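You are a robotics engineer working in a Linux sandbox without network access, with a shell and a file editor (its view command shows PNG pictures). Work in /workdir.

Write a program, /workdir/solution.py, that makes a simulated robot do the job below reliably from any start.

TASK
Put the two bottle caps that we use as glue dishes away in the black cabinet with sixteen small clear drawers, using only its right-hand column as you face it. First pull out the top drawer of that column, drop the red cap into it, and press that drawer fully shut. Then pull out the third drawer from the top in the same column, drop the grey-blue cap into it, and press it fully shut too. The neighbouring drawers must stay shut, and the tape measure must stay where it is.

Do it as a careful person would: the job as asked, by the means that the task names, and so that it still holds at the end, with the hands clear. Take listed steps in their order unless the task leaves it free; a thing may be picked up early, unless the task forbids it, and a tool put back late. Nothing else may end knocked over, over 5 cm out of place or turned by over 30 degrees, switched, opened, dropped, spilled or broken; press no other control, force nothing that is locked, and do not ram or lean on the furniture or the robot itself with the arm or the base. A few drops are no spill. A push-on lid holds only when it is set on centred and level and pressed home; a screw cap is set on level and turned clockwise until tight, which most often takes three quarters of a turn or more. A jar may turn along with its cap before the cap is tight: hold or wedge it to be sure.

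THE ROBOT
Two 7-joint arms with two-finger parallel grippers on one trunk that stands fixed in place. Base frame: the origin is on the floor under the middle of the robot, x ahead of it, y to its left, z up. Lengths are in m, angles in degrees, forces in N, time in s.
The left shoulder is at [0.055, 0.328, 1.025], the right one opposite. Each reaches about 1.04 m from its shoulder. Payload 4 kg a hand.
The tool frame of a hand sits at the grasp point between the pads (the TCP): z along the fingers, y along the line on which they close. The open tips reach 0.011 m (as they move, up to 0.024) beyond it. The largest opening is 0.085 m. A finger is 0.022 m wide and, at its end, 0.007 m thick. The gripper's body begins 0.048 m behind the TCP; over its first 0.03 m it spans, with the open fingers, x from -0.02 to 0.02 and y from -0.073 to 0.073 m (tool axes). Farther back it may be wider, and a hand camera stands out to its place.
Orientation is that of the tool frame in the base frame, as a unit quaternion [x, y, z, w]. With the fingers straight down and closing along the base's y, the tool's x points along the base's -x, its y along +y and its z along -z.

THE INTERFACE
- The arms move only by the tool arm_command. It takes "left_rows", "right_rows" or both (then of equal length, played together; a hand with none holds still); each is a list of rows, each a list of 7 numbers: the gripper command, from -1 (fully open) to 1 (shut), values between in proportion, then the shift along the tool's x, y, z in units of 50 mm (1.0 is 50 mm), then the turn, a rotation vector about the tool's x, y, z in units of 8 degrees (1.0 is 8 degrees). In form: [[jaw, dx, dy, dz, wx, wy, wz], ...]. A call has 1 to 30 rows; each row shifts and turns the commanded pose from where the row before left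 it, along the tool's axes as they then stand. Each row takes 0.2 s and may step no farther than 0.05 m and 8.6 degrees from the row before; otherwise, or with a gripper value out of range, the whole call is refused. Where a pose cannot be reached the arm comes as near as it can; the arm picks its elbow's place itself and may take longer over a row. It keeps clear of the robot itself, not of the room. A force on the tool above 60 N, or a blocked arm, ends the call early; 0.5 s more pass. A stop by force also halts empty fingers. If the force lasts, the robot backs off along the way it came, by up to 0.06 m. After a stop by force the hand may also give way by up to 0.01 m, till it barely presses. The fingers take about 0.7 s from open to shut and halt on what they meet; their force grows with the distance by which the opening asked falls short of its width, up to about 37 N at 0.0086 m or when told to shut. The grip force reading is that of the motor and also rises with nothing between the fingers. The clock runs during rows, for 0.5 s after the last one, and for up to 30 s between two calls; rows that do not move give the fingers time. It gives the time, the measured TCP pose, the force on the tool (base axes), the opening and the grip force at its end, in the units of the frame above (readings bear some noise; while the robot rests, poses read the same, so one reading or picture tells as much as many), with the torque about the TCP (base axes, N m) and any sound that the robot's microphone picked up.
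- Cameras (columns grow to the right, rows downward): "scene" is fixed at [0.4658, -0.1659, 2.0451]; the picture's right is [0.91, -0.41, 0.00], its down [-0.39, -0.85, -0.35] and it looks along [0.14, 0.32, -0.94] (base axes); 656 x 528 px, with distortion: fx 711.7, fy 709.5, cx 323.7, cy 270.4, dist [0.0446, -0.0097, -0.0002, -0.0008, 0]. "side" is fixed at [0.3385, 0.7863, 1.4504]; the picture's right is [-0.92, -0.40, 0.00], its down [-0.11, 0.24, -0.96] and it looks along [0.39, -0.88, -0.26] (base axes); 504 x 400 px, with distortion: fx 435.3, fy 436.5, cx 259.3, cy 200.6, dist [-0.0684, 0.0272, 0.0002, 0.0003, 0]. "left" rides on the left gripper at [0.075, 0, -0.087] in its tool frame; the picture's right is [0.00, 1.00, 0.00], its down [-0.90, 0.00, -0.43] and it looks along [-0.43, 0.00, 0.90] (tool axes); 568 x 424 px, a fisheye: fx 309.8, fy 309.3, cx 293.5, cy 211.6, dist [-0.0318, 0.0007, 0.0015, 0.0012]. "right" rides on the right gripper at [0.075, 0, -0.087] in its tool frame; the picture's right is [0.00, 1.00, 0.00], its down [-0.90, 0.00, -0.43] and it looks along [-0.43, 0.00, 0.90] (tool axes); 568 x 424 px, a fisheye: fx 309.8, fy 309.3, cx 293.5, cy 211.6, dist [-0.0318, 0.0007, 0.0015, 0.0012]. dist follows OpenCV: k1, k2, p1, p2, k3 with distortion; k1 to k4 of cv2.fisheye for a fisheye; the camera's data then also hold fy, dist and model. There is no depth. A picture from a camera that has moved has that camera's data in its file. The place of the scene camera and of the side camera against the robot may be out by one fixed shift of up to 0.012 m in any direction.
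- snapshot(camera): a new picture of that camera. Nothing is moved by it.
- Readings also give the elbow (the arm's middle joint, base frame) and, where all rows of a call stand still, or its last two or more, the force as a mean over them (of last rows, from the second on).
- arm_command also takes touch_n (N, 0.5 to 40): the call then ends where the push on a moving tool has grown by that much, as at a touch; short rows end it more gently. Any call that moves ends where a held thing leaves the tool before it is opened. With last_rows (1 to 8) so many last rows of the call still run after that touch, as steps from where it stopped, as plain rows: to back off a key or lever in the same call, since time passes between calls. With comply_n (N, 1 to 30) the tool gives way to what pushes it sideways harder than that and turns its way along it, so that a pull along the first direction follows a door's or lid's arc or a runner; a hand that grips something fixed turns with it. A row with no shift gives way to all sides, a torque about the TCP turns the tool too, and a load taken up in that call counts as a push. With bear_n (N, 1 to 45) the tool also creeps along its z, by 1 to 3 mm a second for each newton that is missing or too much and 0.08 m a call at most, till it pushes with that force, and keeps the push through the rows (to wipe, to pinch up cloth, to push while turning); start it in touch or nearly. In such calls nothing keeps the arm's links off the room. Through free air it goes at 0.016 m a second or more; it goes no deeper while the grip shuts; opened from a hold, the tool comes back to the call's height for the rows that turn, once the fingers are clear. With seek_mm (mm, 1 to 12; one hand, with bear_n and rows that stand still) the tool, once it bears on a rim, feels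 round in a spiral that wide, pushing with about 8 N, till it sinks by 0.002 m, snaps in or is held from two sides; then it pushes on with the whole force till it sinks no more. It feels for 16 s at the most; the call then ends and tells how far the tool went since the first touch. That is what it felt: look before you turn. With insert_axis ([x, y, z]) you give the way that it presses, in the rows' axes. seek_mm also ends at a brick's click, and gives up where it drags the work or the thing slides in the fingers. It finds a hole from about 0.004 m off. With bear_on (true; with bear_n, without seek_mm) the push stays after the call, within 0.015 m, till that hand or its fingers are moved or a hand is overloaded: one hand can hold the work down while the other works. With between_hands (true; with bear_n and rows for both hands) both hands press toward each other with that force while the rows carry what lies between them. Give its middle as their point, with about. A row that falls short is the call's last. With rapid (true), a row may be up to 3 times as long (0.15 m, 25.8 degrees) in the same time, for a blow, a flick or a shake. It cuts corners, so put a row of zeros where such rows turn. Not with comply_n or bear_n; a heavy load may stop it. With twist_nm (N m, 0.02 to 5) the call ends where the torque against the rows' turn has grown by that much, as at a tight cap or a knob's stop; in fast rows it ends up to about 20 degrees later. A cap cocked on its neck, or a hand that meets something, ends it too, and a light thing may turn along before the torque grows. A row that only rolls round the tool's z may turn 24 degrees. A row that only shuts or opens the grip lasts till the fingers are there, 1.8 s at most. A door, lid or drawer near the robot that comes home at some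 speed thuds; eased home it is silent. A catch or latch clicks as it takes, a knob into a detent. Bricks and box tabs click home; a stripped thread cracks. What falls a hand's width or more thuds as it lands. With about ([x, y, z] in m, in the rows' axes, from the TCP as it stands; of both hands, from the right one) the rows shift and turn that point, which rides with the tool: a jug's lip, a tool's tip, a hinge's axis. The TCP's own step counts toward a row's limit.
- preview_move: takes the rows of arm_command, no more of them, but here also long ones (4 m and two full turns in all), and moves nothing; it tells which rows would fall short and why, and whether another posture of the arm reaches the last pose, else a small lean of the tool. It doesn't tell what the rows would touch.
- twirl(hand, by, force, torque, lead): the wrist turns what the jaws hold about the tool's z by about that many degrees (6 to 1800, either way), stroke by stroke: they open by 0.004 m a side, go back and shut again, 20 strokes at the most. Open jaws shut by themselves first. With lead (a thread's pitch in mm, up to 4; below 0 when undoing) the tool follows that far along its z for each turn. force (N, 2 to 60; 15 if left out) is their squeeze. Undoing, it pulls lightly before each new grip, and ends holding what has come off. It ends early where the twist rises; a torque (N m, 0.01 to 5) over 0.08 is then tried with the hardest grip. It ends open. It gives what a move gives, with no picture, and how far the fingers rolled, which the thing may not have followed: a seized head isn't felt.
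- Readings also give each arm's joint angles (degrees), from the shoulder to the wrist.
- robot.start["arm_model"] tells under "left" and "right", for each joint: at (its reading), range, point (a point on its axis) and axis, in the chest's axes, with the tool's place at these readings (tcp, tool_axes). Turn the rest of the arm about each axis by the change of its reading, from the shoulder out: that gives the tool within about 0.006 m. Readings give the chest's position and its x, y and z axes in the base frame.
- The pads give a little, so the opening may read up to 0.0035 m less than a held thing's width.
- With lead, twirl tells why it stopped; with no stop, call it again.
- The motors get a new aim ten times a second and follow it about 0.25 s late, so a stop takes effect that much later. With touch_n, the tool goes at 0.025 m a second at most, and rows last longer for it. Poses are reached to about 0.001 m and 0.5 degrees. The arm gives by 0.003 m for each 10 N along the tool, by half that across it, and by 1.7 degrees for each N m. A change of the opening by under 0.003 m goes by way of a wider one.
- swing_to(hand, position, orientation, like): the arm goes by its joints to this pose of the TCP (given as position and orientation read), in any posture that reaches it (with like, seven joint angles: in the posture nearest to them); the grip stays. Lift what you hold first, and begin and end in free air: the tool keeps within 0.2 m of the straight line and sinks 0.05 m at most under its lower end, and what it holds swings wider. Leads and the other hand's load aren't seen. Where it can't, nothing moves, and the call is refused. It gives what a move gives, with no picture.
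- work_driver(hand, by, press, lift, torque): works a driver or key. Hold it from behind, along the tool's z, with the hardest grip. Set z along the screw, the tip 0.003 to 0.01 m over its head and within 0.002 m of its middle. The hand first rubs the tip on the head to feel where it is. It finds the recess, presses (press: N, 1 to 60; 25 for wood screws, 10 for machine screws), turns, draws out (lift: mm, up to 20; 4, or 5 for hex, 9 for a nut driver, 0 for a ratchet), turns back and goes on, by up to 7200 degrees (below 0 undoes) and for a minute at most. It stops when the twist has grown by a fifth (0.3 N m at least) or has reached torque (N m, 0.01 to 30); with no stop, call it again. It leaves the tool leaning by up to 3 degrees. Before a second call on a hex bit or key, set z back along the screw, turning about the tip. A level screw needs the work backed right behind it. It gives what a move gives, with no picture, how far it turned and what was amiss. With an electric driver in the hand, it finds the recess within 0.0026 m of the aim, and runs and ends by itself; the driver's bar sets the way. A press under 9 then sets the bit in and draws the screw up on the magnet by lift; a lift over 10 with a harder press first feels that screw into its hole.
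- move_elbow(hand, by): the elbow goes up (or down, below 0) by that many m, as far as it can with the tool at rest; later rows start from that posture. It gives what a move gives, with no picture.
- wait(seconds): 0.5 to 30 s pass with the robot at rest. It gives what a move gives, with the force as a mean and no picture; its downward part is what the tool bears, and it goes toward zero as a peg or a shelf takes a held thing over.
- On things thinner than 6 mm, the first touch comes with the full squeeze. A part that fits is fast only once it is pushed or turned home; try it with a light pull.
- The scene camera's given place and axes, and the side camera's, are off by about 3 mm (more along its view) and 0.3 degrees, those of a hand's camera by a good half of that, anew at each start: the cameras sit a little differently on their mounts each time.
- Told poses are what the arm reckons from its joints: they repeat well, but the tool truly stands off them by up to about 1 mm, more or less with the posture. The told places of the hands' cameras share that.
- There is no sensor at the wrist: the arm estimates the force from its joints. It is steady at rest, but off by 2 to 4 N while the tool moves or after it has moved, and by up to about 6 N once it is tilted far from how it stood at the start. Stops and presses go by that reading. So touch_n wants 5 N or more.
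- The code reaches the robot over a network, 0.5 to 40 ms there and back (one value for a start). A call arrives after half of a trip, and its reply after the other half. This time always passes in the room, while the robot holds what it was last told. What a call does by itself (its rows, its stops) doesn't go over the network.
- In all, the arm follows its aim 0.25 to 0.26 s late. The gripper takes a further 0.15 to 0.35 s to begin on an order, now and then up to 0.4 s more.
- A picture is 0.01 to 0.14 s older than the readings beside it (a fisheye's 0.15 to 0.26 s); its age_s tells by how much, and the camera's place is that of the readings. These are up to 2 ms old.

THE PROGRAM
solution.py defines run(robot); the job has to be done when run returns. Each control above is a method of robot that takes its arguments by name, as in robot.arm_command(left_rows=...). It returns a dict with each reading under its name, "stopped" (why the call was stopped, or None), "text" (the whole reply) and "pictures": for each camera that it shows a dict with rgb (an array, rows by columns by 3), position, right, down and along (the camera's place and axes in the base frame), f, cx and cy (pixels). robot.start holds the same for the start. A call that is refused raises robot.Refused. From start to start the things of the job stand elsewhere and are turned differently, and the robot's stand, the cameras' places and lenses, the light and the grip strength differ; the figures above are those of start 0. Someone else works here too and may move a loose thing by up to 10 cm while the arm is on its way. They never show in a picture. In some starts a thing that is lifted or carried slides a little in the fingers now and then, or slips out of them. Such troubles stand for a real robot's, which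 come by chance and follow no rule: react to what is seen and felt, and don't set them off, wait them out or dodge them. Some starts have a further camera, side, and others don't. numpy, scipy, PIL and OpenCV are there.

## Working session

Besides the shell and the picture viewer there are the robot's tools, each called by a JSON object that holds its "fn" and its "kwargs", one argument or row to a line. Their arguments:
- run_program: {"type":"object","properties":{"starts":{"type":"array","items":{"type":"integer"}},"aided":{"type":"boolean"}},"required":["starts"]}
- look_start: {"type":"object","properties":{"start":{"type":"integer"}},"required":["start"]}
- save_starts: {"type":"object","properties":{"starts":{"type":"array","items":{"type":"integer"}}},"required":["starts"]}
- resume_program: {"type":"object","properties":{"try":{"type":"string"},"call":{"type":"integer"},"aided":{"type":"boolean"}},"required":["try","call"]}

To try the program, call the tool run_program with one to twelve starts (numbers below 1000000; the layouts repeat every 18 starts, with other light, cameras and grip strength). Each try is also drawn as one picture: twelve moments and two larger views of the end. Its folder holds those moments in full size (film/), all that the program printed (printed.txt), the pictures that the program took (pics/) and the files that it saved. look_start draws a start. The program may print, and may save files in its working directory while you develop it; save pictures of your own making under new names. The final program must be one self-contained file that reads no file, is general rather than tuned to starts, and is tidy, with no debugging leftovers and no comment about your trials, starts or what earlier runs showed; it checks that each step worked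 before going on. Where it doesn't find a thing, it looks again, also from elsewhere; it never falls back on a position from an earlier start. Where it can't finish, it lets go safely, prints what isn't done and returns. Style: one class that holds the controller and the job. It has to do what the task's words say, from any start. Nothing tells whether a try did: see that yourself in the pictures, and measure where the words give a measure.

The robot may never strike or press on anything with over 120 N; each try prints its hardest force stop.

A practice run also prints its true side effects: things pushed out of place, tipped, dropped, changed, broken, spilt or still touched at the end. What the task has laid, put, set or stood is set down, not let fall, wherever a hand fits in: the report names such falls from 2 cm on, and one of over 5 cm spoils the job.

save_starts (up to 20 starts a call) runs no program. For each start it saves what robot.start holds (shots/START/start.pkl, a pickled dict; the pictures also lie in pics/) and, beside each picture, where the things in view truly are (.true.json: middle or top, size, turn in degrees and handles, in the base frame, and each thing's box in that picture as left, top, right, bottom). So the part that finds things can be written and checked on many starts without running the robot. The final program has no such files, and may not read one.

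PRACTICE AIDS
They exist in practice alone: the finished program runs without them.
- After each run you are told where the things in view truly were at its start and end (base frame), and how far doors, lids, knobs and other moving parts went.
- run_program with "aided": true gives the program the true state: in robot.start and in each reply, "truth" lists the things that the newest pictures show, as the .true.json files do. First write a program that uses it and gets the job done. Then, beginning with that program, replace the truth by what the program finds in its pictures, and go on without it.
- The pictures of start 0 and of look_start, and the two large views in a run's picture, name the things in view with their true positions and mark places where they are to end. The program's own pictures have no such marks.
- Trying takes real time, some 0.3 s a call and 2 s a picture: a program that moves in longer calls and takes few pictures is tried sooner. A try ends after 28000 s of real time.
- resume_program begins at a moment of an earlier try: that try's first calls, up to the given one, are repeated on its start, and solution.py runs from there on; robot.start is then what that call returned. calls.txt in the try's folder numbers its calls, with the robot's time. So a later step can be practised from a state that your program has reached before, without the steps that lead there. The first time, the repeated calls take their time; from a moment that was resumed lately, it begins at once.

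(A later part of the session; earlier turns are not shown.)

```bash
cd /workdir; cat dev/main.py; cat dev/log.py
```

```text
"""Put two bottle caps away in the right-hand column of the small-parts cabinet.

The left hand does the work, guided by its own camera and by touch; the right hand stands aside.

Places on and around the cabinet are given in the cabinet's frame: its origin is on the front of
the top right drawer, at the middle of the pull tab; x points into the cabinet, y to the left and
z up. The hand's attitude is a pitch (the fingers' lean ahead from straight down) and a yaw (the
way they lean, from the cabinet's x). Lengths are in m, angles in degrees, forces in N.
"""
import cv2
import numpy as np
from scipy.ndimage import map_coordinates
from scipy.optimize import minimize
from scipy.spatial.transform import Rotation

# The job: each cap, and its drawer's row counted from the top.
JOB = (("red", 0), ("grey-blue", 2))
ROW_NAMES = ("top", "second", "third", "bottom")

# The cabinet and its drawers; a drawer's heights are from its tab.
COLUMN_PITCH, ROW_PITCH = 0.097, 0.073
FRONT_HALF_WIDTH, FRONT_BOTTOM, RIM, DRAWER_FLOOR = 0.0445, -0.0365, 0.0265, -0.032
TAB_WIDTH, TAB_LENGTH = 0.0555, 0.022
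CABINET_SIDE, CABINET_TOP, CABINET_DEPTH, TABLE = 0.055, 0.035, 0.16, -0.263
TRAVEL, PULL = 0.125, 0.119
EDGE_SETBACK = 0.0028

# The loose things, and the part of the chest's top on which they are looked for (x and y ranges).
CAP_RADIUS, CAP_HEIGHT = 0.0152, 0.012
TAPE_RADIUS, TAPE_HEIGHT = 0.042, 0.07
WORKTOP = ((-0.30, 0.17), (-0.46, 0.42))

# The hand: its openings and pitches for each use, and its shape with the fingers set for a cap,
# as boxes (lowest corner, highest corner) in the tool frame.
WIDE, ROUND_TAB, ROUND_CAP = 0.085, 0.067, 0.052
TAB_PITCH, CAP_PITCH = 45.0, 18.0
PAD_HALF_WIDTH = 0.011
HAND_BOXES = (
    ((-0.011, 0.026, -0.015), (0.011, 0.040, 0.016)),
    ((-0.011, 0.026, 0.016), (0.011, 0.034, 0.021)),
    ((-0.015, 0.026, -0.045), (0.015, 0.060, -0.016)),
    ((-0.020, 0.000, -0.085), (0.020, 0.071, -0.045)),
    ((-0.040, 0.000, -0.150), (0.040, 0.040, -0.095)),
    ((-0.057, 0.000, -0.120), (-0.030, 0.020, -0.080)),
    ((0.063, 0.000, -0.114), (0.098, 0.015, -0.081)),
    ((0.035, 0.000, -0.172), (0.080, 0.045, -0.130)),
    ((-0.045, 0.000, -0.350), (0.045, 0.045, -0.150)),
)
WORK_POSTURE = (-60.0, -10.0, -110.0, 95.0, 30.0, 60.0, 130.0)
FIRST_VIEW = (0.32, 0.22, 1.27)
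TRIES = 6


class CapStower:
    """The controller and the job."""

    def __init__(self, robot):
        self.robot = robot
        self.state = robot.start
        self.opening = {"left": WIDE, "right": WIDE}
        self.origin = np.zeros(3)
        self.axes = np.eye(3)
        self.table = TABLE
        self.tabs = {}
        self.open_row = None
        self.caps = {}
        self.tape = None
        self.holding = False

        model = robot.start["arm_model"]["left"]
        shoulder, elbow, wrist = (np.array(model["point"][i]) for i in (1, 3, 5))
        self.shoulder = robot.start["chest position"] + shoulder @ np.array(robot.start["chest axes"])
        self.arm_length = np.linalg.norm(elbow - shoulder) + np.linalg.norm(wrist - elbow)
        self.hand_length = np.linalg.norm(model["tcp"] - wrist)
        self.hand_points = self.sample_hand()

    # ------------------------------------------------------------------ the job

    def run(self):
        """Do the job; where a step fails for good, let go and tell what is left."""
        left_to_do = list(JOB)
        try:
            self.get_ready()
            self.find_cabinet()
            while left_to_do:
                self.put_away(*left_to_do[0])
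                left_to_do.pop(0)
            self.withdraw()
            print("Done: both caps are in their drawers, and the drawers are shut.")
        except (RuntimeError, self.robot.Refused) as trouble:
            print(f"Stopped: {trouble}.")
            self.give_up()
            for colour, row in left_to_do:
                print(f"Not done: the {colour} cap is not shut away in the {ROW_NAMES[row]} drawer.")
            if self.open_row is not None:
                print(f"Not done: the {ROW_NAMES[self.open_row]} drawer is not shut.")

    def put_away(self, colour, row):
        """Open the drawer, bring the cap until it is seen inside, and shut the drawer."""
        self.open_drawer(row)
        for _ in range(TRIES):
            if not self.pick_up(colour):
                self.bring_into_the_open(colour, row)
            elif self.deliver(colour, row):
                print(f"The {colour} cap lies in the {ROW_NAMES[row]} drawer.")
                self.shut_drawer(row)
                return
        raise RuntimeError(f"the {colour} cap would not go into its drawer")

    def get_ready(self):
        """Stand the right hand aside and give the left wrist room to turn to the right."""
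        self.move((0.25, -0.58, 1.22), self.attitude(0, -40), hand="right")
        self.move((FIRST_VIEW[0], self.pose()[0][1], FIRST_VIEW[2]), self.attitude(30))
        like = np.array(WORK_POSTURE)
        if self.state["left_joint angles"][0] > 0:
            like[:3] = like[0] + 180, -like[1], like[2] + 180
        facing = self.attitude(TAB_PITCH)
        self.state = self.robot.swing_to(
            hand="left", position=list(FIRST_VIEW), like=like.tolist(),
            orientation=Rotation.from_matrix(facing).as_quat().tolist())
        self.go(FIRST_VIEW, facing)

    def withdraw(self):
        """Leave the hand open, well clear of the cabinet and the chest."""
        self.opening["left"] = WIDE
        self.go((-0.24, -0.03, 0.03), self.attitude(TAB_PITCH))

    def give_up(self):
        """Put down what is held, shut what is open and withdraw, each as far as it still goes."""
        steps = [self.let_go]
        if self.open_row is not None:
            steps.append(lambda: self.shut_drawer(self.open_row))
        if self.tabs:
            steps.append(self.withdraw)
        for step in steps:
            try:
                step()
            except (RuntimeError, self.robot.Refused) as trouble:
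                print(f"While letting go: {trouble}.")

    def let_go(self):
        """Set a held cap down on the chest, or else just open the fingers and back away."""
        if self.holding and self.grips():
            self.set_down()
        else:
            self.set_fingers(max(self.opening["left"], self.state["left_width"] + 0.008))
            position, attitude = self.pose()
            self.move(position - 0.05 * attitude[:, 2], attitude, touch_n=10)

    # ------------------------------------------------------------------ the drawers

    def find_cabinet(self):
        """Find the cabinet from afar, measure it from close by and make its frame the one in use."""
        for shift, yaw in (((0, 0, 0), 0), ((0, -0.15, 0), 0), ((-0.04, 0.10, 0), 15), ((0, -0.10, 0), -25)):
            self.go(np.add(FIRST_VIEW, shift), self.attitude(TAB_PITCH, yaw))
            picture = self.look()
            place, match = self.fit_cabinet(picture, self.search_cabinet(picture))
            if match > 0.5:
                break
        else:
            raise RuntimeError("the cabinet is not to be seen")
        self.use_frame(place)
        for back in (0.13, 0.16, 0.10):
            self.go((-back, 0, 0.0), self.attitude(TAB_PITCH))
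            place, match = self.fit_cabinet(self.look(), place)
            if match > 0.5:
                self.use_frame(place)
                return
        raise RuntimeError("the cabinet's drawers cannot be made out from close by")

    def open_drawer(self, row):
        """Feel the drawer's front, pinch the tab by its two ends and pull the drawer out."""
        facing = self.attitude(TAB_PITCH)
        ahead = self.fingertip_reach(ROUND_TAB, TAB_PITCH)
        aim = self.tabs.get(row, np.array([-ahead, 0, 0.007 - row * ROW_PITCH]))
        for _ in range(3):
            self.opening["left"] = ROUND_TAB + 0.006
            self.go_before_drawer(aim, TAB_LENGTH + 0.015)
            self.set_fingers(ROUND_TAB)
            if not self.press(aim, (1, 0, 0), 7):
                continue
            shut = self.pose()[0]
            self.move(shut - (0.005, 0, 0), facing)
            self.set_fingers(TAB_WIDTH - 0.009)
            if abs(self.state["left_width"] - TAB_WIDTH) > 0.005:
                self.set_fingers(ROUND_TAB)
                continue
            self.open_row = row
            start = self.pose()[0]
            self.move(start - (0.012, 0, 0), facing, step=0.004, comply_n=4)
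            centred = self.pose()[0][1]
            self.tabs[row] = np.array([shut[0], centred, aim[2]])
            self.move((start[0] - PULL, centred, start[2]), facing, step=0.012, comply_n=4)
            pulled = start[0] - self.pose()[0][0]
            held = abs(self.state["left_width"] - TAB_WIDTH) < 0.005
            self.set_fingers(ROUND_TAB + 0.006)
            self.go(self.tabs[row] - (TRAVEL + TAB_LENGTH + 0.015, 0, 0), facing)
            if held and pulled > PULL - 0.008:
                print(f"The {ROW_NAMES[row]} drawer is out by {pulled * 1000:.0f} mm.")
                return
            self.shut_drawer(row)
        raise RuntimeError(f"the {ROW_NAMES[row]} drawer would not come out")

    def shut_drawer(self, row):
        """Push on the front, a fingertip each side of the tab, till it stands where it was felt shut."""
        aim = self.tabs[row]
        facing = self.attitude(TAB_PITCH)
        self.opening["left"] = ROUND_TAB
        self.go_before_drawer(aim, TRAVEL + TAB_LENGTH + 0.015)
        for force in (10, 15, 20):
            self.move(aim - (0.02, 0, 0), facing, step=0.01, touch_n=force)
            pressed = self.press(aim, (1, 0, 0), force)
            gap = aim[0] - self.pose()[0][0]
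            self.go(self.pose()[0] - (TAB_LENGTH + 0.02, 0, 0), facing, step=0.015)
            if pressed and gap < 0.0015:
                self.open_row = None
                print(f"The {ROW_NAMES[row]} drawer is shut.")
                return
        raise RuntimeError(f"the {ROW_NAMES[row]} drawer would not shut")

    def go_before_drawer(self, aim, distance):
        """Come to face a drawer from that far in front of its shut place."""
        self.travel(aim - (distance, 0, 0), self.attitude(TAB_PITCH))

    # ------------------------------------------------------------------ the caps

    def pick_up(self, colour):
        """Find the cap and take it. False if it is hidden or has no room for the hand around it."""
        for _ in range(TRIES):
            if not self.search_cap(colour):
                return False
            grasp = self.line_up(colour)
            if grasp is None and colour in self.caps:
                return False
            if grasp is not None and self.grasp_cap(*grasp):
                return True
        raise RuntimeError(f"the {colour} cap cannot be gripped")

    def search_cap(self, colour):
        """Look over the chest's top from one place after another till the cap is seen."""
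        self.opening["left"] = WIDE
        for place, pitch, yaw in (((-0.27, -0.17, 0.25), 22, 0), ((-0.25, -0.28, 0.20), 30, -15),
                                  ((-0.25, 0.05, 0.22), 25, 0), ((-0.24, -0.12, 0.12), 35, 25),
                                  ((-0.25, 0.22, 0.22), 25, 10)):
            self.travel_leaning(np.add(place, (0, 0, TABLE)), pitch, yaw)
            if self.note_things(self.look(), colour):
                return True
        return self.note_things(self.look("scene"), colour)

    def line_up(self, colour):
        """Come over the cap, nearer and nearer, following it where it has been moved.

        Gives the grasp and the way to it; None if there is no room or the cap has gone from sight.
        """
        for _ in range(TRIES):
            cap = self.caps[colour]
            grasp = self.plan_grasp(colour)
            if grasp is None:
                return None
            position, attitude, way = grasp
            self.opening["left"] = ROUND_CAP
            for distance in (0.09, 0.035):
                if distance > 0.05:
                    self.travel(position - distance * way, attitude)
                else:
                    self.move(position - distance * way, attitude, step=0.01, touch_n=8)
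                if not self.note_things(self.look(), colour):
                    self.move(position - 0.09 * way, attitude)
                    return None
                shift = self.caps[colour] - cap
                if np.linalg.norm(shift) > 0.01:
                    self.move(position - 0.09 * way, attitude)
                    break
                position, cap = position + shift, self.caps[colour]
            else:
                return position, attitude, way
        raise RuntimeError(f"the {colour} cap does not keep still")

    def grasp_cap(self, position, attitude, way):
        """Go down till the fingertips touch the chest, close them just above it and lift."""
        self.move(position - 0.03 * way, attitude)
        hover = position - 0.09 * way
        self.move(position - 0.007 * way, attitude, step=0.005, touch_n=7)
        touched = self.press(position, (0, 0, -1), 6)
        low = self.pose()[0]
        if low[2] < position[2] + 0.006:
            if touched:
                self.table += low[2] - position[2]
            self.move((position[0], position[1], low[2] + 0.0045), attitude)
            self.set_fingers(0.0)
            self.holding = self.grips()
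            if not self.holding:
                self.set_fingers(ROUND_CAP)
        self.move(hover, attitude, step=0.02)
        self.holding = self.holding and self.grips()
        return self.holding

    def deliver(self, colour, row):
        """Lower the cap into the drawer as deep as the hand goes and let go. True if it is inside."""
        rim = RIM - row * ROW_PITCH
        middle = np.array([-0.078, self.tabs[row][1], rim])
        above = middle + (0, 0, 0.045)
        self.travel_leaning(above - (0.02, 0.125, 0), CAP_PITCH, -5)
        if self.grips():
            self.travel_leaning(above, CAP_PITCH)
        released = self.grips() and self.lower_and_release(middle)
        self.holding = False
        self.caps.pop(colour, None)
        if self.pose()[0][2] < above[2] - 0.01 and released:
            self.move(above, self.leaning(above, CAP_PITCH), step=0.015)
        self.opening["left"] = WIDE
        return self.seen_in_drawer(colour, row) or (released and not self.search_cap(colour))

    def lower_and_release(self, middle):
        """From above the drawer's middle, sink till the knuckles are at its rim and open a little."""
        attitude = self.leaning(middle, CAP_PITCH, spare=0.012)
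        lean = np.arccos(-attitude[2, 2])
        deepest = middle - (0, 0, 0.0205 * np.cos(lean) - 0.013 * np.sin(lean))
        self.move(deepest + (0, 0, 0.02), attitude, step=0.008, touch_n=7)
        if not self.move(deepest, attitude, step=0.002, touch_n=6):
            self.move(self.pose()[0] + (0, 0, 0.0015), attitude)
< truncated lines 323-505 >
... last = self.pose(hand)
        askew = Rotation.from_matrix(last.T @ attitude).magnitude()
        return np.linalg.norm(reached - position) < 0.005 and askew < np.radians(3)

    def go(self, position, attitude, step=0.03):
        """A move through free air, which has to arrive."""
        if not (self.move(position, attitude, step) or self.move(position, attitude, 0.01, touch_n=10)):
            raise RuntimeError(f"the hand did not get to its place ({self.state['stopped'] or 'out of reach'})")

    def travel(self, position, attitude):
        """Go to a pose by the first way that leaves room: straight, or round by the chest's front."""
        start, goal = self.pose(), (np.asarray(position, float), attitude)
        (x0, y0, z0), (x1, y1, z1) = start[0], goal[0]
        top = max(z0, z1, TABLE + 0.12)
        out = min(x0, x1, -TRAVEL - TAB_LENGTH - 0.04)
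        detours = ([], [(x1, y1, top)], [(x0, y0, top)], [(x0, y0, top), (x1, y1, top)],
                   [(out, y0, z0), (out, y1, z1)], [(out, y0, top), (out, y1, top)],
                   [(out - 0.05, y0, top), (out - 0.05, y1, top)])
        pitch = np.degrees(np.arccos(-max(start[1][2, 2], attitude[2, 2])))
        ways = [[(np.array(via), self.leaning(np.array(via), pitch)) for via in vias] + [goal] for vias in detours]
        enough = min(0.018, self.clearance(*start), self.clearance(*goal)) - 0.001
        way = max(ways, key=lambda poses: min(enough, self.path_clearance([start] + poses)))
        for pose in way:
            self.go(*pose)

    def travel_leaning(self, position, pitch, yaw=0.0):
        position = np.asarray(position, float)
        self.travel(position, self.leaning(position, pitch, yaw))

    def press(self, aim, direction, force):
        """Feel along a direction for a surface expected at aim. True if it is felt about there."""
        attitude = self.pose()[1]
        direction = np.asarray(direction, float)
        for end, step in ((-0.007, 0.005), (0.007, 0.002), (0.007, 0.002)):
            if (aim - self.pose()[0]) @ direction > -end:
                self.move(aim + end * direction, attitude, step=step, touch_n=force)
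                if self.state["stopped"] and (aim - self.pose()[0]) @ direction < 0.006:
                    return True
        return False

    # ------------------------------------------------------------------ seeing

    def look(self, camera="left"):
        return self.robot.snapshot(camera=camera)["pictures"][camera]

    @staticmethod
    def project(picture, points):
        """The pixels at which base-frame points show."""
        offset = points - np.asarray(picture["position"])
        x, y, z = (offset @ np.asarray(picture[axis]) for axis in ("right", "down", "along"))
        k = picture.get("dist", np.zeros(5))
        if picture.get("model") == "fisheye":
            radius = np.hypot(x, y) + 1e-12
            angle = np.arctan2(radius, z)
            scale = angle * np.polyval([k[3], k[2], k[1], k[0], 1], angle ** 2) / radius
            u, v = x * scale, y * scale
        else:
            x, y = x / z, y / z
            r2 = x * x + y * y
            scale = np.polyval([k[4], k[1], k[0], 1], r2)
            u = x * scale + 2 * k[2] * x * y + k[3] * (r2 + 2 * x * x)
            v = y * scale + 2 * k[3] * x * y + k[2] * (r2 + 2 * y * y)
        return np.stack([picture["f"] * u + picture["cx"], picture.get("fy", picture["f"]) * v + picture["cy"]], -1)

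    def locate(self, picture, pixel, height):
        """The point at that height which shows at a pixel, in the frame in use; None if there is none."""
        lens = np.array([[picture["f"], 0, picture["cx"]],
                         [0, picture.get("fy", picture["f"]), picture["cy"]], [0, 0, 1]])
        undistort = cv2.fisheye.undistortPoints if picture.get("model") == "fisheye" else cv2.undistortPoints
        x, y = undistort(np.array([[pixel]], float), lens, np.array(picture.get("dist", np.zeros(5)), float))[0, 0]
        ray = np.array([x, y, 1]) @ np.array([picture[axis] for axis in ("right", "down", "along")]) @ self.axes
        eye = self.from_base(picture["position"])
        return eye + ray * (height - eye[2]) / ray[2] if ray[2] < -0.1 else None

    @staticmethod
    def brightness(picture):
        grey = cv2.GaussianBlur(picture["rgb"].astype(np.float32).mean(axis=2), (0, 0), 0.7)
        return np.log(grey + 20)

    def search_cabinet(self, picture):
        """Match the dark grid round sixteen pale fronts over all distances and yaws: (x, y, z, yaw)."""
        cell = 0.004
        across = np.arange(-CABINET_SIDE, 3 * COLUMN_PITCH + CABINET_SIDE, cell / 4)
        up = np.arange(TABLE, CABINET_TOP, cell / 4)
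        in_column = (np.abs(across[:, None] - np.arange(4) * COLUMN_PITCH) < FRONT_HALF_WIDTH).any(axis=1)
        from_tab = up[:, None] + np.arange(4) * ROW_PITCH
        in_row = ((from_tab > FRONT_BOTTOM) & (from_tab < RIM)).any(axis=1)
        pattern = cv2.resize(np.outer(in_row, in_column).astype(np.float32), None, fx=0.25, fy=0.25,
                             interpolation=cv2.INTER_AREA)
        pattern = cv2.GaussianBlur(pattern, (0, 0), 0.8)
        shade = self.brightness(picture)
        ys, zs = np.meshgrid(np.arange(-0.55, 0.55, cell), np.arange(0.72, 1.34, cell))
        eye = np.array(picture["position"]) * (1, 1, 0)
        best, best_match = None, -1
        for yaw in np.arange(-20, 21, 5.0):
            ahead, left, _ = Rotation.from_euler("z", yaw, degrees=True).as_matrix().T
            plane = ys[..., None] * left + zs[..., None] * (0, 0, 1)
            for distance in np.geomspace(0.22, 0.85, 70):
                points = eye + distance * ahead + plane
                flat = cv2.remap(shade, self.project(picture, points).astype(np.float32), None,
                                 cv2.INTER_LINEAR, borderValue=float(shade.mean()))
                flat -= cv2.blur(flat, (9, 9))
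                matches = cv2.matchTemplate(flat, pattern, cv2.TM_CCOEFF_NORMED)
                _, match, _, (column, line) = cv2.minMaxLoc(matches)
                if match > best_match:
                    corner = points[line, column] + (CABINET_SIDE - cell / 2) * left - (0, 0, TABLE + cell / 2)
                    best, best_match = np.append(corner, yaw), match
        return best

    def fit_cabinet(self, picture, place):
        """Settle the drawer fronts' edges on the picture's. Gives the place, and the share that fits."""
        edges, inward = [], []
        for column in range(4):
            for row in range(4):
                y, z = column * COLUMN_PITCH, -row * ROW_PITCH
                for part in np.linspace(-0.75, 0.75, 8):
                    height = z + (RIM + FRONT_BOTTOM + part * (RIM - FRONT_BOTTOM)) / 2
                    edges += [(0, y - FRONT_HALF_WIDTH, height), (0, y + FRONT_HALF_WIDTH, height),
                              (0, y + part * FRONT_HALF_WIDTH, z + FRONT_BOTTOM),
                              (0, y + part * FRONT_HALF_WIDTH, z + RIM)]
                    inward += [(0, 1, 0), (0, -1, 0), (0, 0, 1), (0, 0, -1)]
        edges, inward = np.array(edges) + (EDGE_SETBACK, 0, 0), np.array(inward)
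        shade = self.brightness(picture)
        units = np.array([0.001, 0.001, 0.001, 0.2])

        def contrast(trial, span):
            axes = Rotation.from_euler("z", trial[3], degrees=True).as_matrix()
            points = trial[:3] + np.stack([edges + span * inward, edges - span * inward]) @ axes.T
            pixels = self.project(picture, points)
            pale, dark = map_coordinates(shade, [pixels[..., 1], pixels[..., 0]], order=1, cval=np.nan)
            return pale - dark

        for span, size in ((0.004, 6), (0.002, 2)):
            result = minimize(lambda v: -np.nansum(np.tanh(contrast(place + v * units, span))), np.zeros(4),
                              method="Nelder-Mead", options={"initial_simplex": size * np.eye(5, 4), "xatol": 0.03})
            place = place + result.x * units
        steps = contrast(place, 0.003)
        return place, np.sum(steps > 0.2) / max(np.isfinite(steps).sum(), len(steps) / 2)

    def note_things(self, picture, colour):
        """Take the places of the caps and the tape measure from a picture. True if that cap shows."""
        self.caps.pop(colour, None)
        for name, _ in JOB:
            place = self.find_cap(picture, name, self.table, WORKTOP)
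            if place is not None:
                self.caps[name] = place
        tape = self.find_tape(picture)
        if tape is not None:
            self.tape = tape
        return colour in self.caps

    @staticmethod
    def tints(picture):
        """The shares of red, green and blue in each pixel, and its brightness."""
        rgb = cv2.GaussianBlur(picture["rgb"].astype(np.float32), (0, 0), 0.8) + 10
        total = rgb.sum(axis=2)
        return rgb[..., 0] / total, rgb[..., 1] / total, rgb[..., 2] / total, total / 3

    def outline(self, picture, middle, radius, height):
        """The pixels covered by an upright cylinder."""
        angles = np.linspace(0, 2 * np.pi, 24, endpoint=False)
        rims = np.array([(radius * np.cos(a), radius * np.sin(a), z * height / 2) for a in angles for z in (-1, 1)])
        pixels = self.project(picture, self.origin + (middle + rims) @ self.axes.T)
        return cv2.convexHull(pixels.astype(np.float32))

    def blobs(self, picture, mask, level, region, radius, height):
        """Blobs of a mask that lie in the region and are about as large as such a cylinder on that level.

        Yields the cylinder's middle, how well the outlines agree, the blob and a ring round it.
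        """
        count, labels, stats, centroids = cv2.connectedComponentsWithStats(mask.astype(np.uint8))
        for label in np.flatnonzero(stats[1:, cv2.CC_STAT_AREA] > 80) + 1:
            middle = self.locate(picture, centroids[label], level + height / 2)
            if middle is None or not all(low < value < high for value, (low, high) in zip(middle, region)):
                continue
            hull = self.outline(picture, middle, radius, height)
            if not 0.45 < stats[label, cv2.CC_STAT_AREA] / cv2.contourArea(hull) < 1.6:
                continue
            blob = labels == label
            model = np.zeros(mask.shape, np.uint8)
            cv2.fillConvexPoly(model, np.round(hull * 16).astype(np.int32), 1, shift=4)
            model = model > 0
            apart = cv2.distanceTransform((~blob).astype(np.uint8), cv2.DIST_L2, 3)
            yield middle, (blob & model).sum() / (blob | model).sum(), blob, (apart > 2.5) & (apart < 6)

    def find_cap(self, picture, colour, level, region):
        """The middle of the cap of that colour if it lies on that level in the region, else None."""
        red, green, blue, light = self.tints(picture)
        if colour == "red":
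            tint, cuts = red - green, np.arange(0.04, 0.45, 0.025)
        else:
            tint, cuts = blue - red, np.arange(-0.18, 0.13, 0.015)
        best, best_agreement = None, 0.7
        for cut in cuts:
            for middle, agreement, blob, ring in self.blobs(picture, tint > cut, level, region, CAP_RADIUS, CAP_HEIGHT):
                r, g, b = (np.median(share[blob]) for share in (red, green, blue))
                coloured = r - g > 0.1 and g - b < 0.08 if colour == "red" else -0.05 < b - r < 0.27 and g - r > -0.02
                stands_out = np.median(tint[blob]) - np.median(tint[ring]) > 0.06
                if coloured and stands_out and agreement > best_agreement:
                    best, best_agreement = middle, agreement
        return best

    def find_tape(self, picture):
        """The middle of the tape measure, a dark body with blue parts on the wood, if it shows whole."""
        red, green, blue, light = self.tints(picture)
        best, best_agreement = None, 0.5
        for cut in (0.04, 0.07, 0.10, 0.13):
            mask = cv2.morphologyEx((red - blue < cut).astype(np.uint8), cv2.MORPH_CLOSE, np.ones((3, 3)))
            for middle, agreement, blob, ring in self.blobs(picture, mask, self.table, WORKTOP, 0.027, 0.058):
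                dark = np.median(light[blob]) < 0.8 * np.median(light[ring])
                if dark and np.mean((blue - red)[blob] > 0.12) > 0.02 and agreement > best_agreement:
                    best, best_agreement = middle, agreement
        return best


def run(robot):
    CapStower(robot).run()


class Logged(CapStower):
    def __init__(self, robot):
        super().__init__(robot); self.f = open('log.txt', 'w'); self.n = 0
    def say(self, *a):
        np.set_printoptions(precision=4, suppress=True, linewidth=250)
        print(f"{self.state['clock']:6.1f}", *a, file=self.f, flush=True)
    def move(self, position, attitude, step=0.03, hand='left', **o):
        ok = super().move(position, attitude, step, hand, **o); s = self.state; p, R = self.pose(hand)
        self.say('  mv', np.array(position, float), 'p%.0f y%.0f' % (np.degrees(np.arccos(-attitude[2, 2])), np.degrees(np.arctan2(-attitude[0, 1], attitude[1, 1]))), o or '',
                 'err', np.round((p - position) * 1000, 1), 'F', s[hand + '_wrist_force'], 'w', s[hand + '_width'], 'q', np.round(s[hand + '_joint angles']).astype(int),
                 '' if ok else 'NOK ' + str(s['stopped'])[:90], [x for x in s['text'].split('\n') if 'heard' in x] or '')
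        return ok
    def look(self, camera='left'):
        p = super().look(camera); self.n += 1; self.say('look', self.n, camera)
        import pickle, inspect
        who = inspect.stack()[1].function
        pickle.dump(dict(pic=dict(p), origin=self.origin, axes=self.axes, table=self.table, open_row=self.open_row), open(f'{self.n:02d}_{who}.pkl', 'wb'))
        return p


def _wrap(name):
    def f(self, *a, **k):
        r = getattr(CapStower, name)(self, *a, **k)
        extra = {'note_things': lambda: ({n: self.origin + self.axes @ c for n, c in self.caps.items()}, 'tape', None if self.tape is None else self.origin + self.axes @ self.tape),
                 'set_fingers': lambda: (self.state['left_width'], self.state['left_grip_force']),
                 'grasp_cap': lambda: ('table', self.table + self.origin[2]),
                 'get_ready': lambda: self.state['left_joint angles'],
                 'open_drawer': lambda: self.origin + self.axes @ self.tabs[a[0]],
                 'plan_grasp': lambda: r and ('room', self.clearance(r[0], r[1], [c for n, c in self.caps.items() if n != a[0]]), 'way', r[2])}.get(name, lambda: '')()
        self.say(name, [x for x in a if isinstance(x, (str, int, float))], '->', (r is not None) if name in ('plan_grasp', 'line_up') else r, extra)
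        return r
    setattr(Logged, name, f)


for _n in 'get_ready search_cabinet fit_cabinet note_things plan_grasp line_up grasp_cap set_fingers open_drawer shut_drawer lower_and_release seen_in_drawer deliver set_down bring_into_the_open press'.split():
    _wrap(_n)


def run(robot):
    Logged(robot).run()
```

```bash
cd /workdir; sed -n 315,512p dev/main.py
```

```text
        """From above the drawer's middle, sink till the knuckles are at its rim and open a little."""
        attitude = self.leaning(middle, CAP_PITCH, spare=0.012)
        lean = np.arccos(-attitude[2, 2])
        deepest = middle - (0, 0, 0.0205 * np.cos(lean) - 0.013 * np.sin(lean))
        self.move(deepest + (0, 0, 0.02), attitude, step=0.008, touch_n=7)
        if not self.move(deepest, attitude, step=0.002, touch_n=6):
            self.move(self.pose()[0] + (0, 0, 0.0015), attitude)
        inside = self.grips() and self.pose()[0][2] < deepest[2] + 0.015
        if inside:
            self.set_fingers(self.state["left_width"] + 0.008)
            return True
        above = middle + (0, 0, 0.045)
        self.move(above, self.leaning(above, CAP_PITCH), step=0.015)
        if self.grips():
            self.set_down()
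        return False

    def seen_in_drawer(self, colour, row):
        """Look down into the open drawer for the cap, from a second place if need be."""
        level = -row * ROW_PITCH
        inside = ((-TRAVEL, 0.02), (-FRONT_HALF_WIDTH, FRONT_HALF_WIDTH))
        for x, height in ((-0.078, 0.09), (-0.12, 0.05)):
            self.travel_leaning((x, 0, level + RIM + height), CAP_PITCH)
            if self.find_cap(self.look(), colour, level + DRAWER_FLOOR, inside) is not None:
                return True
        return False

    def bring_into_the_open(self, colour, row):
        """The open drawer hides the cap or is in the hand's way: shut it while the cap is moved."""
        if self.seen_in_drawer(colour, row):
            return
        self.shut_drawer(row)
        if not self.pick_up(colour):
            state = "has no room for the hand around it" if colour in self.caps else "is nowhere to be seen"
            raise RuntimeError(f"the {colour} cap {state}")
        self.set_down()
        self.open_drawer(row)

    def set_down(self):
        """Put the held cap on a free part of the chest's top."""
        taken = list(self.caps.values()) + ([] if self.tape is None else [self.tape])
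        spots = [np.array([x, y, self.table]) for x in (-0.20, -0.15) for y in (-0.16, -0.21, -0.26)]
        spot = max(spots, key=lambda s: min([0.11] + [np.linalg.norm((s - t)[:2]) for t in taken]))
        attitude = self.leaning(spot + (0, 0, 0.12), CAP_PITCH)
        self.travel(spot + (0, 0, 0.12), attitude)
        self.move(spot + (0, 0, 0.05), attitude, step=0.02)
        self.move(spot + (0, 0, 0.018), attitude, step=0.003, touch_n=6)
        self.move(self.pose()[0] + (0, 0, 0.001), attitude)
        self.set_fingers(ROUND_CAP)
        self.holding = False
        self.move(spot + (0, 0, 0.12), attitude)

    # ------------------------------------------------------------------ planning

    def plan_grasp(self, colour):
        """Choose the hand's pose on the cap and its way in: (position, attitude, way) or None."""
        cap = self.caps[colour]
        others = [place for name, place in self.caps.items() if name != colour]
        to_cap = cap - self.from_base(self.shoulder)
        heading = np.degrees(np.arctan2(to_cap[1], to_cap[0]))
        best, best_score = None, -np.inf
        for yaw in np.arange(heading + 15, heading + 116, 10):
            for pitch in (CAP_PITCH, 24, 30, 36, 42, 47):
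                attitude = self.attitude(pitch, yaw)
                tip = np.array([0.005, 0, self.tip_length(ROUND_CAP)])
                position = cap - attitude @ tip
                position[2] = self.table + self.fingertip_reach(ROUND_CAP, 90 - pitch)
                for slant in (0.0, 1.0):
                    way = attitude[:, 2] * (slant, slant, 1)
                    way /= -way[2]
                    path = [position - distance * way for distance in (0, 0.02, 0.05, 0.09)]
                    if not all(self.reaches(point, attitude) for point in path):
                        continue
                    room = min(self.clearance(point, attitude, others) for point in path)
                    score = min(room, 0.022) - 1e-4 * pitch - 4e-5 * abs(yaw - heading - 40) - 5e-4 * slant
                    if room > 0.001 and score > best_score:
                        best, best_score = (position, attitude, way), score
        return best

    def clearance(self, position, attitude, caps=()):
        """The least distance from the hand to the cabinet, the wall, the tape measure and those caps."""
        points = position + self.hand_points @ attitude.T
        far_side = 3 * COLUMN_PITCH + CABINET_SIDE
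        boxes = [((0, -CABINET_SIDE, TABLE), (CABINET_DEPTH, far_side, CABINET_TOP)),
                 ((-TAB_LENGTH, -TAB_WIDTH / 2, -3 * ROW_PITCH - 0.002), (0, far_side, 0.002)),
                 ((CABINET_DEPTH, -2, -2), (2, 2, 2))]
        if self.open_row is not None:
            level = -self.open_row * ROW_PITCH
            boxes += [((-PULL, -FRONT_HALF_WIDTH, level + FRONT_BOTTOM), (0, FRONT_HALF_WIDTH, level + RIM)),
                      ((-PULL - TAB_LENGTH, -TAB_WIDTH / 2, level - 0.002), (0, TAB_WIDTH / 2, level + 0.002))]
        gaps = [np.maximum(np.subtract(low, points), points - high) for low, high in boxes]
        cylinders = [(cap, CAP_RADIUS, CAP_HEIGHT) for cap in caps]
        if self.tape is not None:
            cylinders.append((self.tape, TAPE_RADIUS, TAPE_HEIGHT))
        for middle, radius, height in cylinders:
            aside = np.linalg.norm(points[:, :2] - middle[:2], axis=1) - radius
            gaps.append(np.column_stack([aside, points[:, 2] - self.table - height]))
        return min(np.linalg.norm(np.maximum(gap, 0), axis=1).min() for gap in gaps)

    def path_clearance(self, poses):
        """The least clearance along straight moves through those poses."""
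        room = np.inf
        for (start, first), (end, last) in zip(poses, poses[1:]):
            turn = Rotation.from_matrix(first.T @ last).as_rotvec()
            count = int(np.linalg.norm(end - start) / 0.012 + np.linalg.norm(turn) / 0.1) + 2
            for part in np.linspace(0, 1, count):
                attitude = first @ Rotation.from_rotvec(part * turn).as_matrix()
                room = min(room, self.clearance(start + part * (end - start), attitude))
        return room

    def reaches(self, position, attitude, spare=0.02):
        """Whether the wrist is within the arm's length of the shoulder, with that much to spare."""
        wrist = position - self.hand_length * attitude[:, 2]
        return np.linalg.norm(wrist - self.from_base(self.shoulder)) < self.arm_length - spare

    def leaning(self, position, pitch, yaw=0.0, spare=0.025):
        """The attitude with that pitch, or as much more as it takes to reach the place."""
        while pitch < 65 and not self.reaches(position, self.attitude(pitch, yaw), spare):
            pitch += 1
        return self.attitude(pitch, yaw)

    @staticmethod
    def attitude(pitch, yaw=0.0):
        """The tool's axes for that pitch and yaw; the fingers close level, the camera is behind."""
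        return Rotation.from_euler("ZY", (yaw, 180 - pitch), degrees=True).as_matrix()

    @staticmethod
    def tip_length(opening):
        """How far the fingertips stand beyond the TCP at that opening."""
        return float(np.interp(opening, (0.0, 0.031, 0.055, 0.067, WIDE), (0.024, 0.0238, 0.021, 0.019, 0.011)))

    def fingertip_reach(self, opening, lean):
        """How far the fingertips' corner stands before the TCP, toward a face they lean from by that angle."""
        lean = np.radians(lean)
        return self.tip_length(opening) * np.sin(lean) + PAD_HALF_WIDTH * np.cos(lean)

    @staticmethod
    def sample_hand():
        """Points all over the hand's surface, in the tool frame."""
        points = []
        for low, high in HAND_BOXES:
            spacing = 0.008 if high[2] > -0.05 else 0.016
            lines = [np.linspace(a, b, int((b - a) / spacing) + 2) for a, b in zip(low, high)]
            grid = np.stack(np.meshgrid(*lines), -1).reshape(-1, 3)
            points.append(grid[((grid == low) | (grid == high)).any(axis=1)])
        points = np.vstack(points)
        return np.vstack([points, points * (1, -1, 1)])

    # ------------------------------------------------------------------ moving

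    def use_frame(self, place):
        """Give all places from now on in the frame of a cabinet at that (x, y, z, yaw)."""
        self.origin = np.array(place[:3])
        self.axes = Rotation.from_euler("z", place[3], degrees=True).as_matrix()

    def from_base(self, point):
        return (np.asarray(point) - self.origin) @ self.axes

    def pose(self, hand="left"):
        """The measured position and attitude of a hand, in the frame in use."""
        attitude = Rotation.from_quat(self.state[hand + "_orientation"]).as_matrix()
        return self.from_base(self.state[hand + "_position"]), self.axes.T @ attitude

    def jaw(self, hand="left"):
        return float(np.clip(1 - 2 * self.opening[hand] / WIDE, -1, 1))

    def grips(self):
        """Whether the shut fingers have something between them."""
        return self.opening["left"] == 0 and 0.007 < self.state["left_width"] < 0.04

    def set_fingers(self, opening):
        self.opening["left"] = opening
        self.state = self.robot.arm_command(left_rows=[[self.jaw(), 0, 0, 0, 0, 0, 0]] * 2)

    def move(self, position, attitude, step=0.03, hand="left", **options):
        """Move straight to a pose. True if the hand got there unhindered."""
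        start, first = self.pose(hand)
        shift = np.asarray(position) - start
        turn = Rotation.from_matrix(first.T @ attitude).as_rotvec()
        count = int(max(np.linalg.norm(shift) / step, np.degrees(np.linalg.norm(turn)) / 6)) + 1
        rows = []
        for index in range(count):
            axes = first @ Rotation.from_rotvec(turn * index / count).as_matrix()
            row = np.concatenate([shift @ axes / 0.05, np.degrees(turn) / 8]) / count
            rows.append([self.jaw(hand)] + row.tolist())
        for index in range(0, count, 30):
            self.state = self.robot.arm_command(**{hand + "_rows": rows[index:index + 30]}, **options)
            if self.state["stopped"]:
                return False
        reached, last = self.pose(hand)
        askew = Rotation.from_matrix(last.T @ attitude).magnitude()
        return np.linalg.norm(reached - position) < 0.005 and askew < np.radians(3)

    def go(self, position, attitude, step=0.03):
        """A move through free air, which has to arrive."""
        if not (self.move(position, attitude, step) or self.move(position, attitude, 0.01, touch_n=10)):
            raise RuntimeError(f"the hand did not get to its place ({self.state['stopped'] or 'out of reach'})")
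```

```bash
cd /workdir; ls runs runs/004_start13; sed -E 's/array//g; s/np\.//g; s/; the commanded.*//; s/ +/ /g' runs/004_start13/log.txt | cut -c1-200 | head -60
```

```text
runs:
002_start4
003_start4
004_start0
004_start13

runs/004_start13:
01_find_cabinet.pkl
02_find_cabinet.pkl
03_search_cap.pkl
04_line_up.pkl
05_line_up.pkl
06_search_cap.pkl
07_line_up.pkl
08_line_up.pkl
09_seen_in_drawer.pkl
10_search_cap.pkl
11_line_up.pkl
12_line_up.pkl
13_seen_in_drawer.pkl
calls.txt
film
film.png
log.txt
pics
printed.txt
solution.py
 2.7 mv [ 0.25 -0.58 1.22] p0 y-40 err [ 0.4 -0.1 -0.3] F [-2.2, -0.1, 1.2] w 0.0852 q [-168 -12 -91 72 -13 108 -148] 
 4.4 mv [0.32 0.3356 1.27 ] p30 y-0 err [ 0.8 -0.2 0.1] F [-0.8, 0.4, -0.8] w 0.0852 q [ 84 -35 20 91 40 105 130] 
 7.0 mv [0.32 0.22 1.27] p45 y-0 err [ 0.2 -0.4 0. ] F [-0.1, 0.2, -0.7] w 0.0852 q [ 90 -27 8 100 48 96 108] 
 7.0 get_ready [] -> None [89.5, -27.0, 7.7, 100.4, 48.3, 95.5, 107.7]
 7.7 mv [0.32 0.22 1.27] p45 y-0 err [0. 0.7 0.1] F [-0.2, -0.3, -0.6] w 0.0852 q [ 89 -27 8 100 48 96 107] 
 7.7 look 1 left
 7.7 search_cabinet [] -> [0.5238 0.22 1.145 0. ] 
 7.7 fit_cabinet [] -> (([ 0.5231, 0.2214, 1.1442, -0.102 ]), float64(1.0)) 
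 10.7 mv [-0.13 0. 0. ] p45 y-0 err [-0.4 0.2 -0.2] F [-1.5, -0.1, 0.3] w 0.0852 q [ 90 -26 25 122 55 69 101] 
 10.7 look 2 left
 10.7 fit_cabinet [] -> (([ 0.5248, 0.2213, 1.1422, -0.0554]), float64(0.9859154929577465)) 
 11.9 mv [-0.0582 0. 0.007 ] p45 y-0 err [-0.2 -1.4 0.9] F [-1.5, 0.3, -0.2] w 0.0732 q [ 93 -21 42 116 57 59 110] 
 13.6 set_fingers [0.067] -> None (0.0676, 0.1)
 15.3 mv [-0.0282 0. 0.007 ] p45 y-0 {'touch_n': 7} err [-0.4 -0.5 0.1] F [-0.8, 0.4, 0.7] w 0.0672 q [ 95 -18 50 113 55 54 114] 
 17.4 mv [-0.0142 0. 0.007 ] p45 y-0 {'touch_n': 7} err [-2.1 0.2 0.3] F [-5.6, -0.3, 0.4] w 0.0676 q [ 97 -18 54 112 55 52 116] 
 18.3 mv [-0.0142 0. 0.007 ] p45 y-0 {'touch_n': 7} err [-1.7 -0.1 0.1] F [-10.9, 0.9, 1.4] w 0.0688 q [ 97 -17 55 112 55 52 116] 
 18.3 press [7] -> False 
 19.3 mv [-0.0582 0. 0.007 ] p45 y-0 err [4.2 1. 0.2] F [-0.2, 0.2, -0.7] w 0.0736 q [ 92 -21 43 116 57 58 110] 
 20.9 set_fingers [0.067] -> None (0.0676, 0.0)
 22.6 mv [-0.0282 0. 0.007 ] p46 y0 {'touch_n': 7} err [-0.4 -0.4 -0.2] F [-1.7, 0.2, -0.3] w 0.0676 q [ 94 -18 50 114 56 53 113] 
 24.7 mv [-0.0142 0. 0.007 ] p46 y0 {'touch_n': 7} err [-2.1 -0.2 -0.7] F [-6.8, 0.0, 1.1] w 0.068 q [ 96 -18 54 112 55 51 115] 
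 26.0 mv [-0.0142 0. 0.007 ] p46 y0 {'touch_n': 7} err [-3.3 -0.2 -0. ] F [-8.6, 3.3, 5.2] w 0.0624 q [ 96 -18 53 112 55 52 115] NOK stopped in row 2 (left hand): the force on the tool changed by as m
 26.0 press [7] -> True 
 26.8 mv [-0.0225 -0.0002 0.007 ] p45 y-0 err [ 5.3 -0.2 -0.5] F [-0.8, -0.1, -0.9] w 0.0676 q [ 96 -17 53 112 55 52 114] NOK stopped in row 1 (left hand): the held thing left the tool
 28.1 set_fingers [0.0465] -> None (0.0556, 18.3)
 29.4 mv [-0.0307 0.0027 0.0077] p45 y-0 {'comply_n': 4} err [2.7 0.4 0.4] F [0.1, 2.9, 2.7] w 0.0556 q [ 95 -19 51 112 54 54 116] 
 32.0 mv [-0.1377 0.0031 0.0077] p45 y-0 {'comply_n': 4} err [-1. -0.1 0.4] F [0.5, -1.6, -0.3] w 0.0556 q [ 87 -27 23 120 53 70 103] 
 33.3 set_fingers [0.07300000000000001] -> None (0.0736, 0.1)
 34.2 mv [-0.1795 0.0031 0.007 ] p45 y-0 err [0.3 1.4 0.1] F [-0.2, 0.0, -0.8] w 0.0736 q [ 86 -29 13 123 51 76 98] 
 34.2 open_drawer [0] -> None [0.5073 0.2244 1.1492]
 36.2 mv [-0.27 -0.17 -0.013] p22 y-0 err [-0.4 -1.4 0.5] F [-0.3, -0.4, -0.2] w 0.0852 q [ 91 -3 15 98 23 80 101] 
 36.2 look 3 left
 36.2 note_things ['red'] -> True ({'red': ([ 0.4459, -0.0276, 0.8852]), 'grey-blue': ([0.2641, 0.0706, 0.8852])}, 'tape', ([0.5382, 0.0241, 0.9082]))
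 36.2 plan_grasp ['red'] -> True ('room', float64(0.03264637271428337), 'way', ([ 0., -0., -1.]))
 39.2 mv [-0.0805 -0.2487 -0.1493] p18 y-8 err [-0.6 -1.4 -0.9] F [-1.5, 1.1, 0.0] w 0.0524 q [ 66 23 24 92 1 52 142] 
 39.2 look 4 left
 39.2 note_things ['red'] -> True ({'grey-blue': ([ 0.2932, -0.2021, 0.8852]), 'red': ([ 0.4471, -0.0246, 0.8852])}, 'tape', ([0.5382, 0.0241, 0.9082]))
 42.0 mv [-0.0793 -0.2456 -0.2043] p18 y-8 {'touch_n': 8} err [-0.4 0.2 0.5] F [-0.5, -0.1, 0.7] w 0.0524 q [ 66 27 24 98 0 43 143] 
 42.0 look 5 left
 42.0 note_things ['red'] -> True ({'grey-blue': ([ 0.2932, -0.2021, 0.8852]), 'red': ([ 0.4461, -0.0242, 0.8852])}, 'tape', ([0.5382, 0.0241, 0.9082]))
 42.0 line_up ['red'] -> True 
 42.9 mv [-0.0803 -0.2453 -0.2093] p18 y-8 err [-0.5 -0.3 -1. ] F [0.2, 0.3, 1.0] w 0.0524 q [ 66 27 24 99 0 42 142] 
 44.4 mv [-0.0803 -0.2453 -0.2323] p18 y-8 {'touch_n': 7} err [ 0.2 -0.1 0.8] F [-0.2, 0.3, 1.2] w 0.0524 q [ 66 29 23 100 0 38 142] 
 45.1 mv [-0.0803 -0.2453 -0.2323] p18 y-8 {'touch_n': 6} err [ 0.2 -0.1 -0.4] F [0.2, 0.0, 0.9] w 0.0524 q [ 66 29 23 100 0 38 142] 
 47.0 mv [-0.0803 -0.2453 -0.2463] p18 y-8 {'touch_n': 6} err [ 0. -0.2 6.9] F [-0.6, 0.6, 1.6] w 0.0524 q [ 65 30 23 101 0 37 142] NOK stopped in row 7 (left hand): the force on the tool changed by a
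 47.0 press [6] -> True 
 47.7 mv [-0.0803 -0.2453 -0.2349] p18 y-8 err [0.5 0.8 0.3] F [-0.3, 0.4, -0.4] w 0.0524 q [ 65 29 22 100 0 38 142] 
 49.0 set_fingers [0.0] -> None (0.0304, 19.7)
 50.6 mv [-0.0803 -0.2453 -0.1493] p18 y-8 err [-0.7 -0.4 -0.2] F [-1.5, 0.5, 0.1] w 0.0 q [ 66 23 24 92 2 53 142] 
 50.6 grasp_cap [] -> False ('table', float64(0.8790957564389741))
 53.1 mv [-0.27 -0.17 -0.013] p22 y-0 err [-0.5 -0.1 -0.4] F [0.8, 0.8, 0.8] w 0.0848 q [ 89 -4 14 99 23 80 102] 
 53.1 look 6 left
 53.1 note_things ['red'] -> True ({'grey-blue': ([0.2646, 0.0721, 0.8851]), 'red': ([ 0.4455, -0.0273, 0.8851])}, 'tape', ([0.5385, 0.0261, 0.9081]))
 53.1 plan_grasp ['red'] -> True ('room', float64(0.033584372680028875), 'way', ([ 0., -0., -1.]))
 56.1 mv [-0.0809 -0.2484 -0.1494] p18 y-8 err [ 1.1 0.3 -0. ] F [-0.5, 0.8, 0.5] w 0.052 q [ 66 23 24 92 2 52 141] 
 56.1 look 7 left
 56.1 note_things ['red'] -> True ({'grey-blue': ([ 0.3013, -0.1996, 0.8851]), 'red': ([ 0.4466, -0.0263, 0.8851])}, 'tape', ([0.5385, 0.0261, 0.9081]))
 59.0 mv [-0.0798 -0.2474 -0.2044] p18 y-8 {'touch_n': 8} err [-0.2 -0. -0.3] F [-0.3, 0.2, 1.3] w 0.052 q [ 66 27 24 98 1 43 142] 
 59.0 look 8 left
 59.0 note_things ['red'] -> True ({'grey-blue': ([ 0.3013, -0.1996, 0.8851]), 'red': ([ 0.4457, -0.026 , 0.8851])}, 'tape', ([0.5385, 0.0261, 0.9081]))
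```

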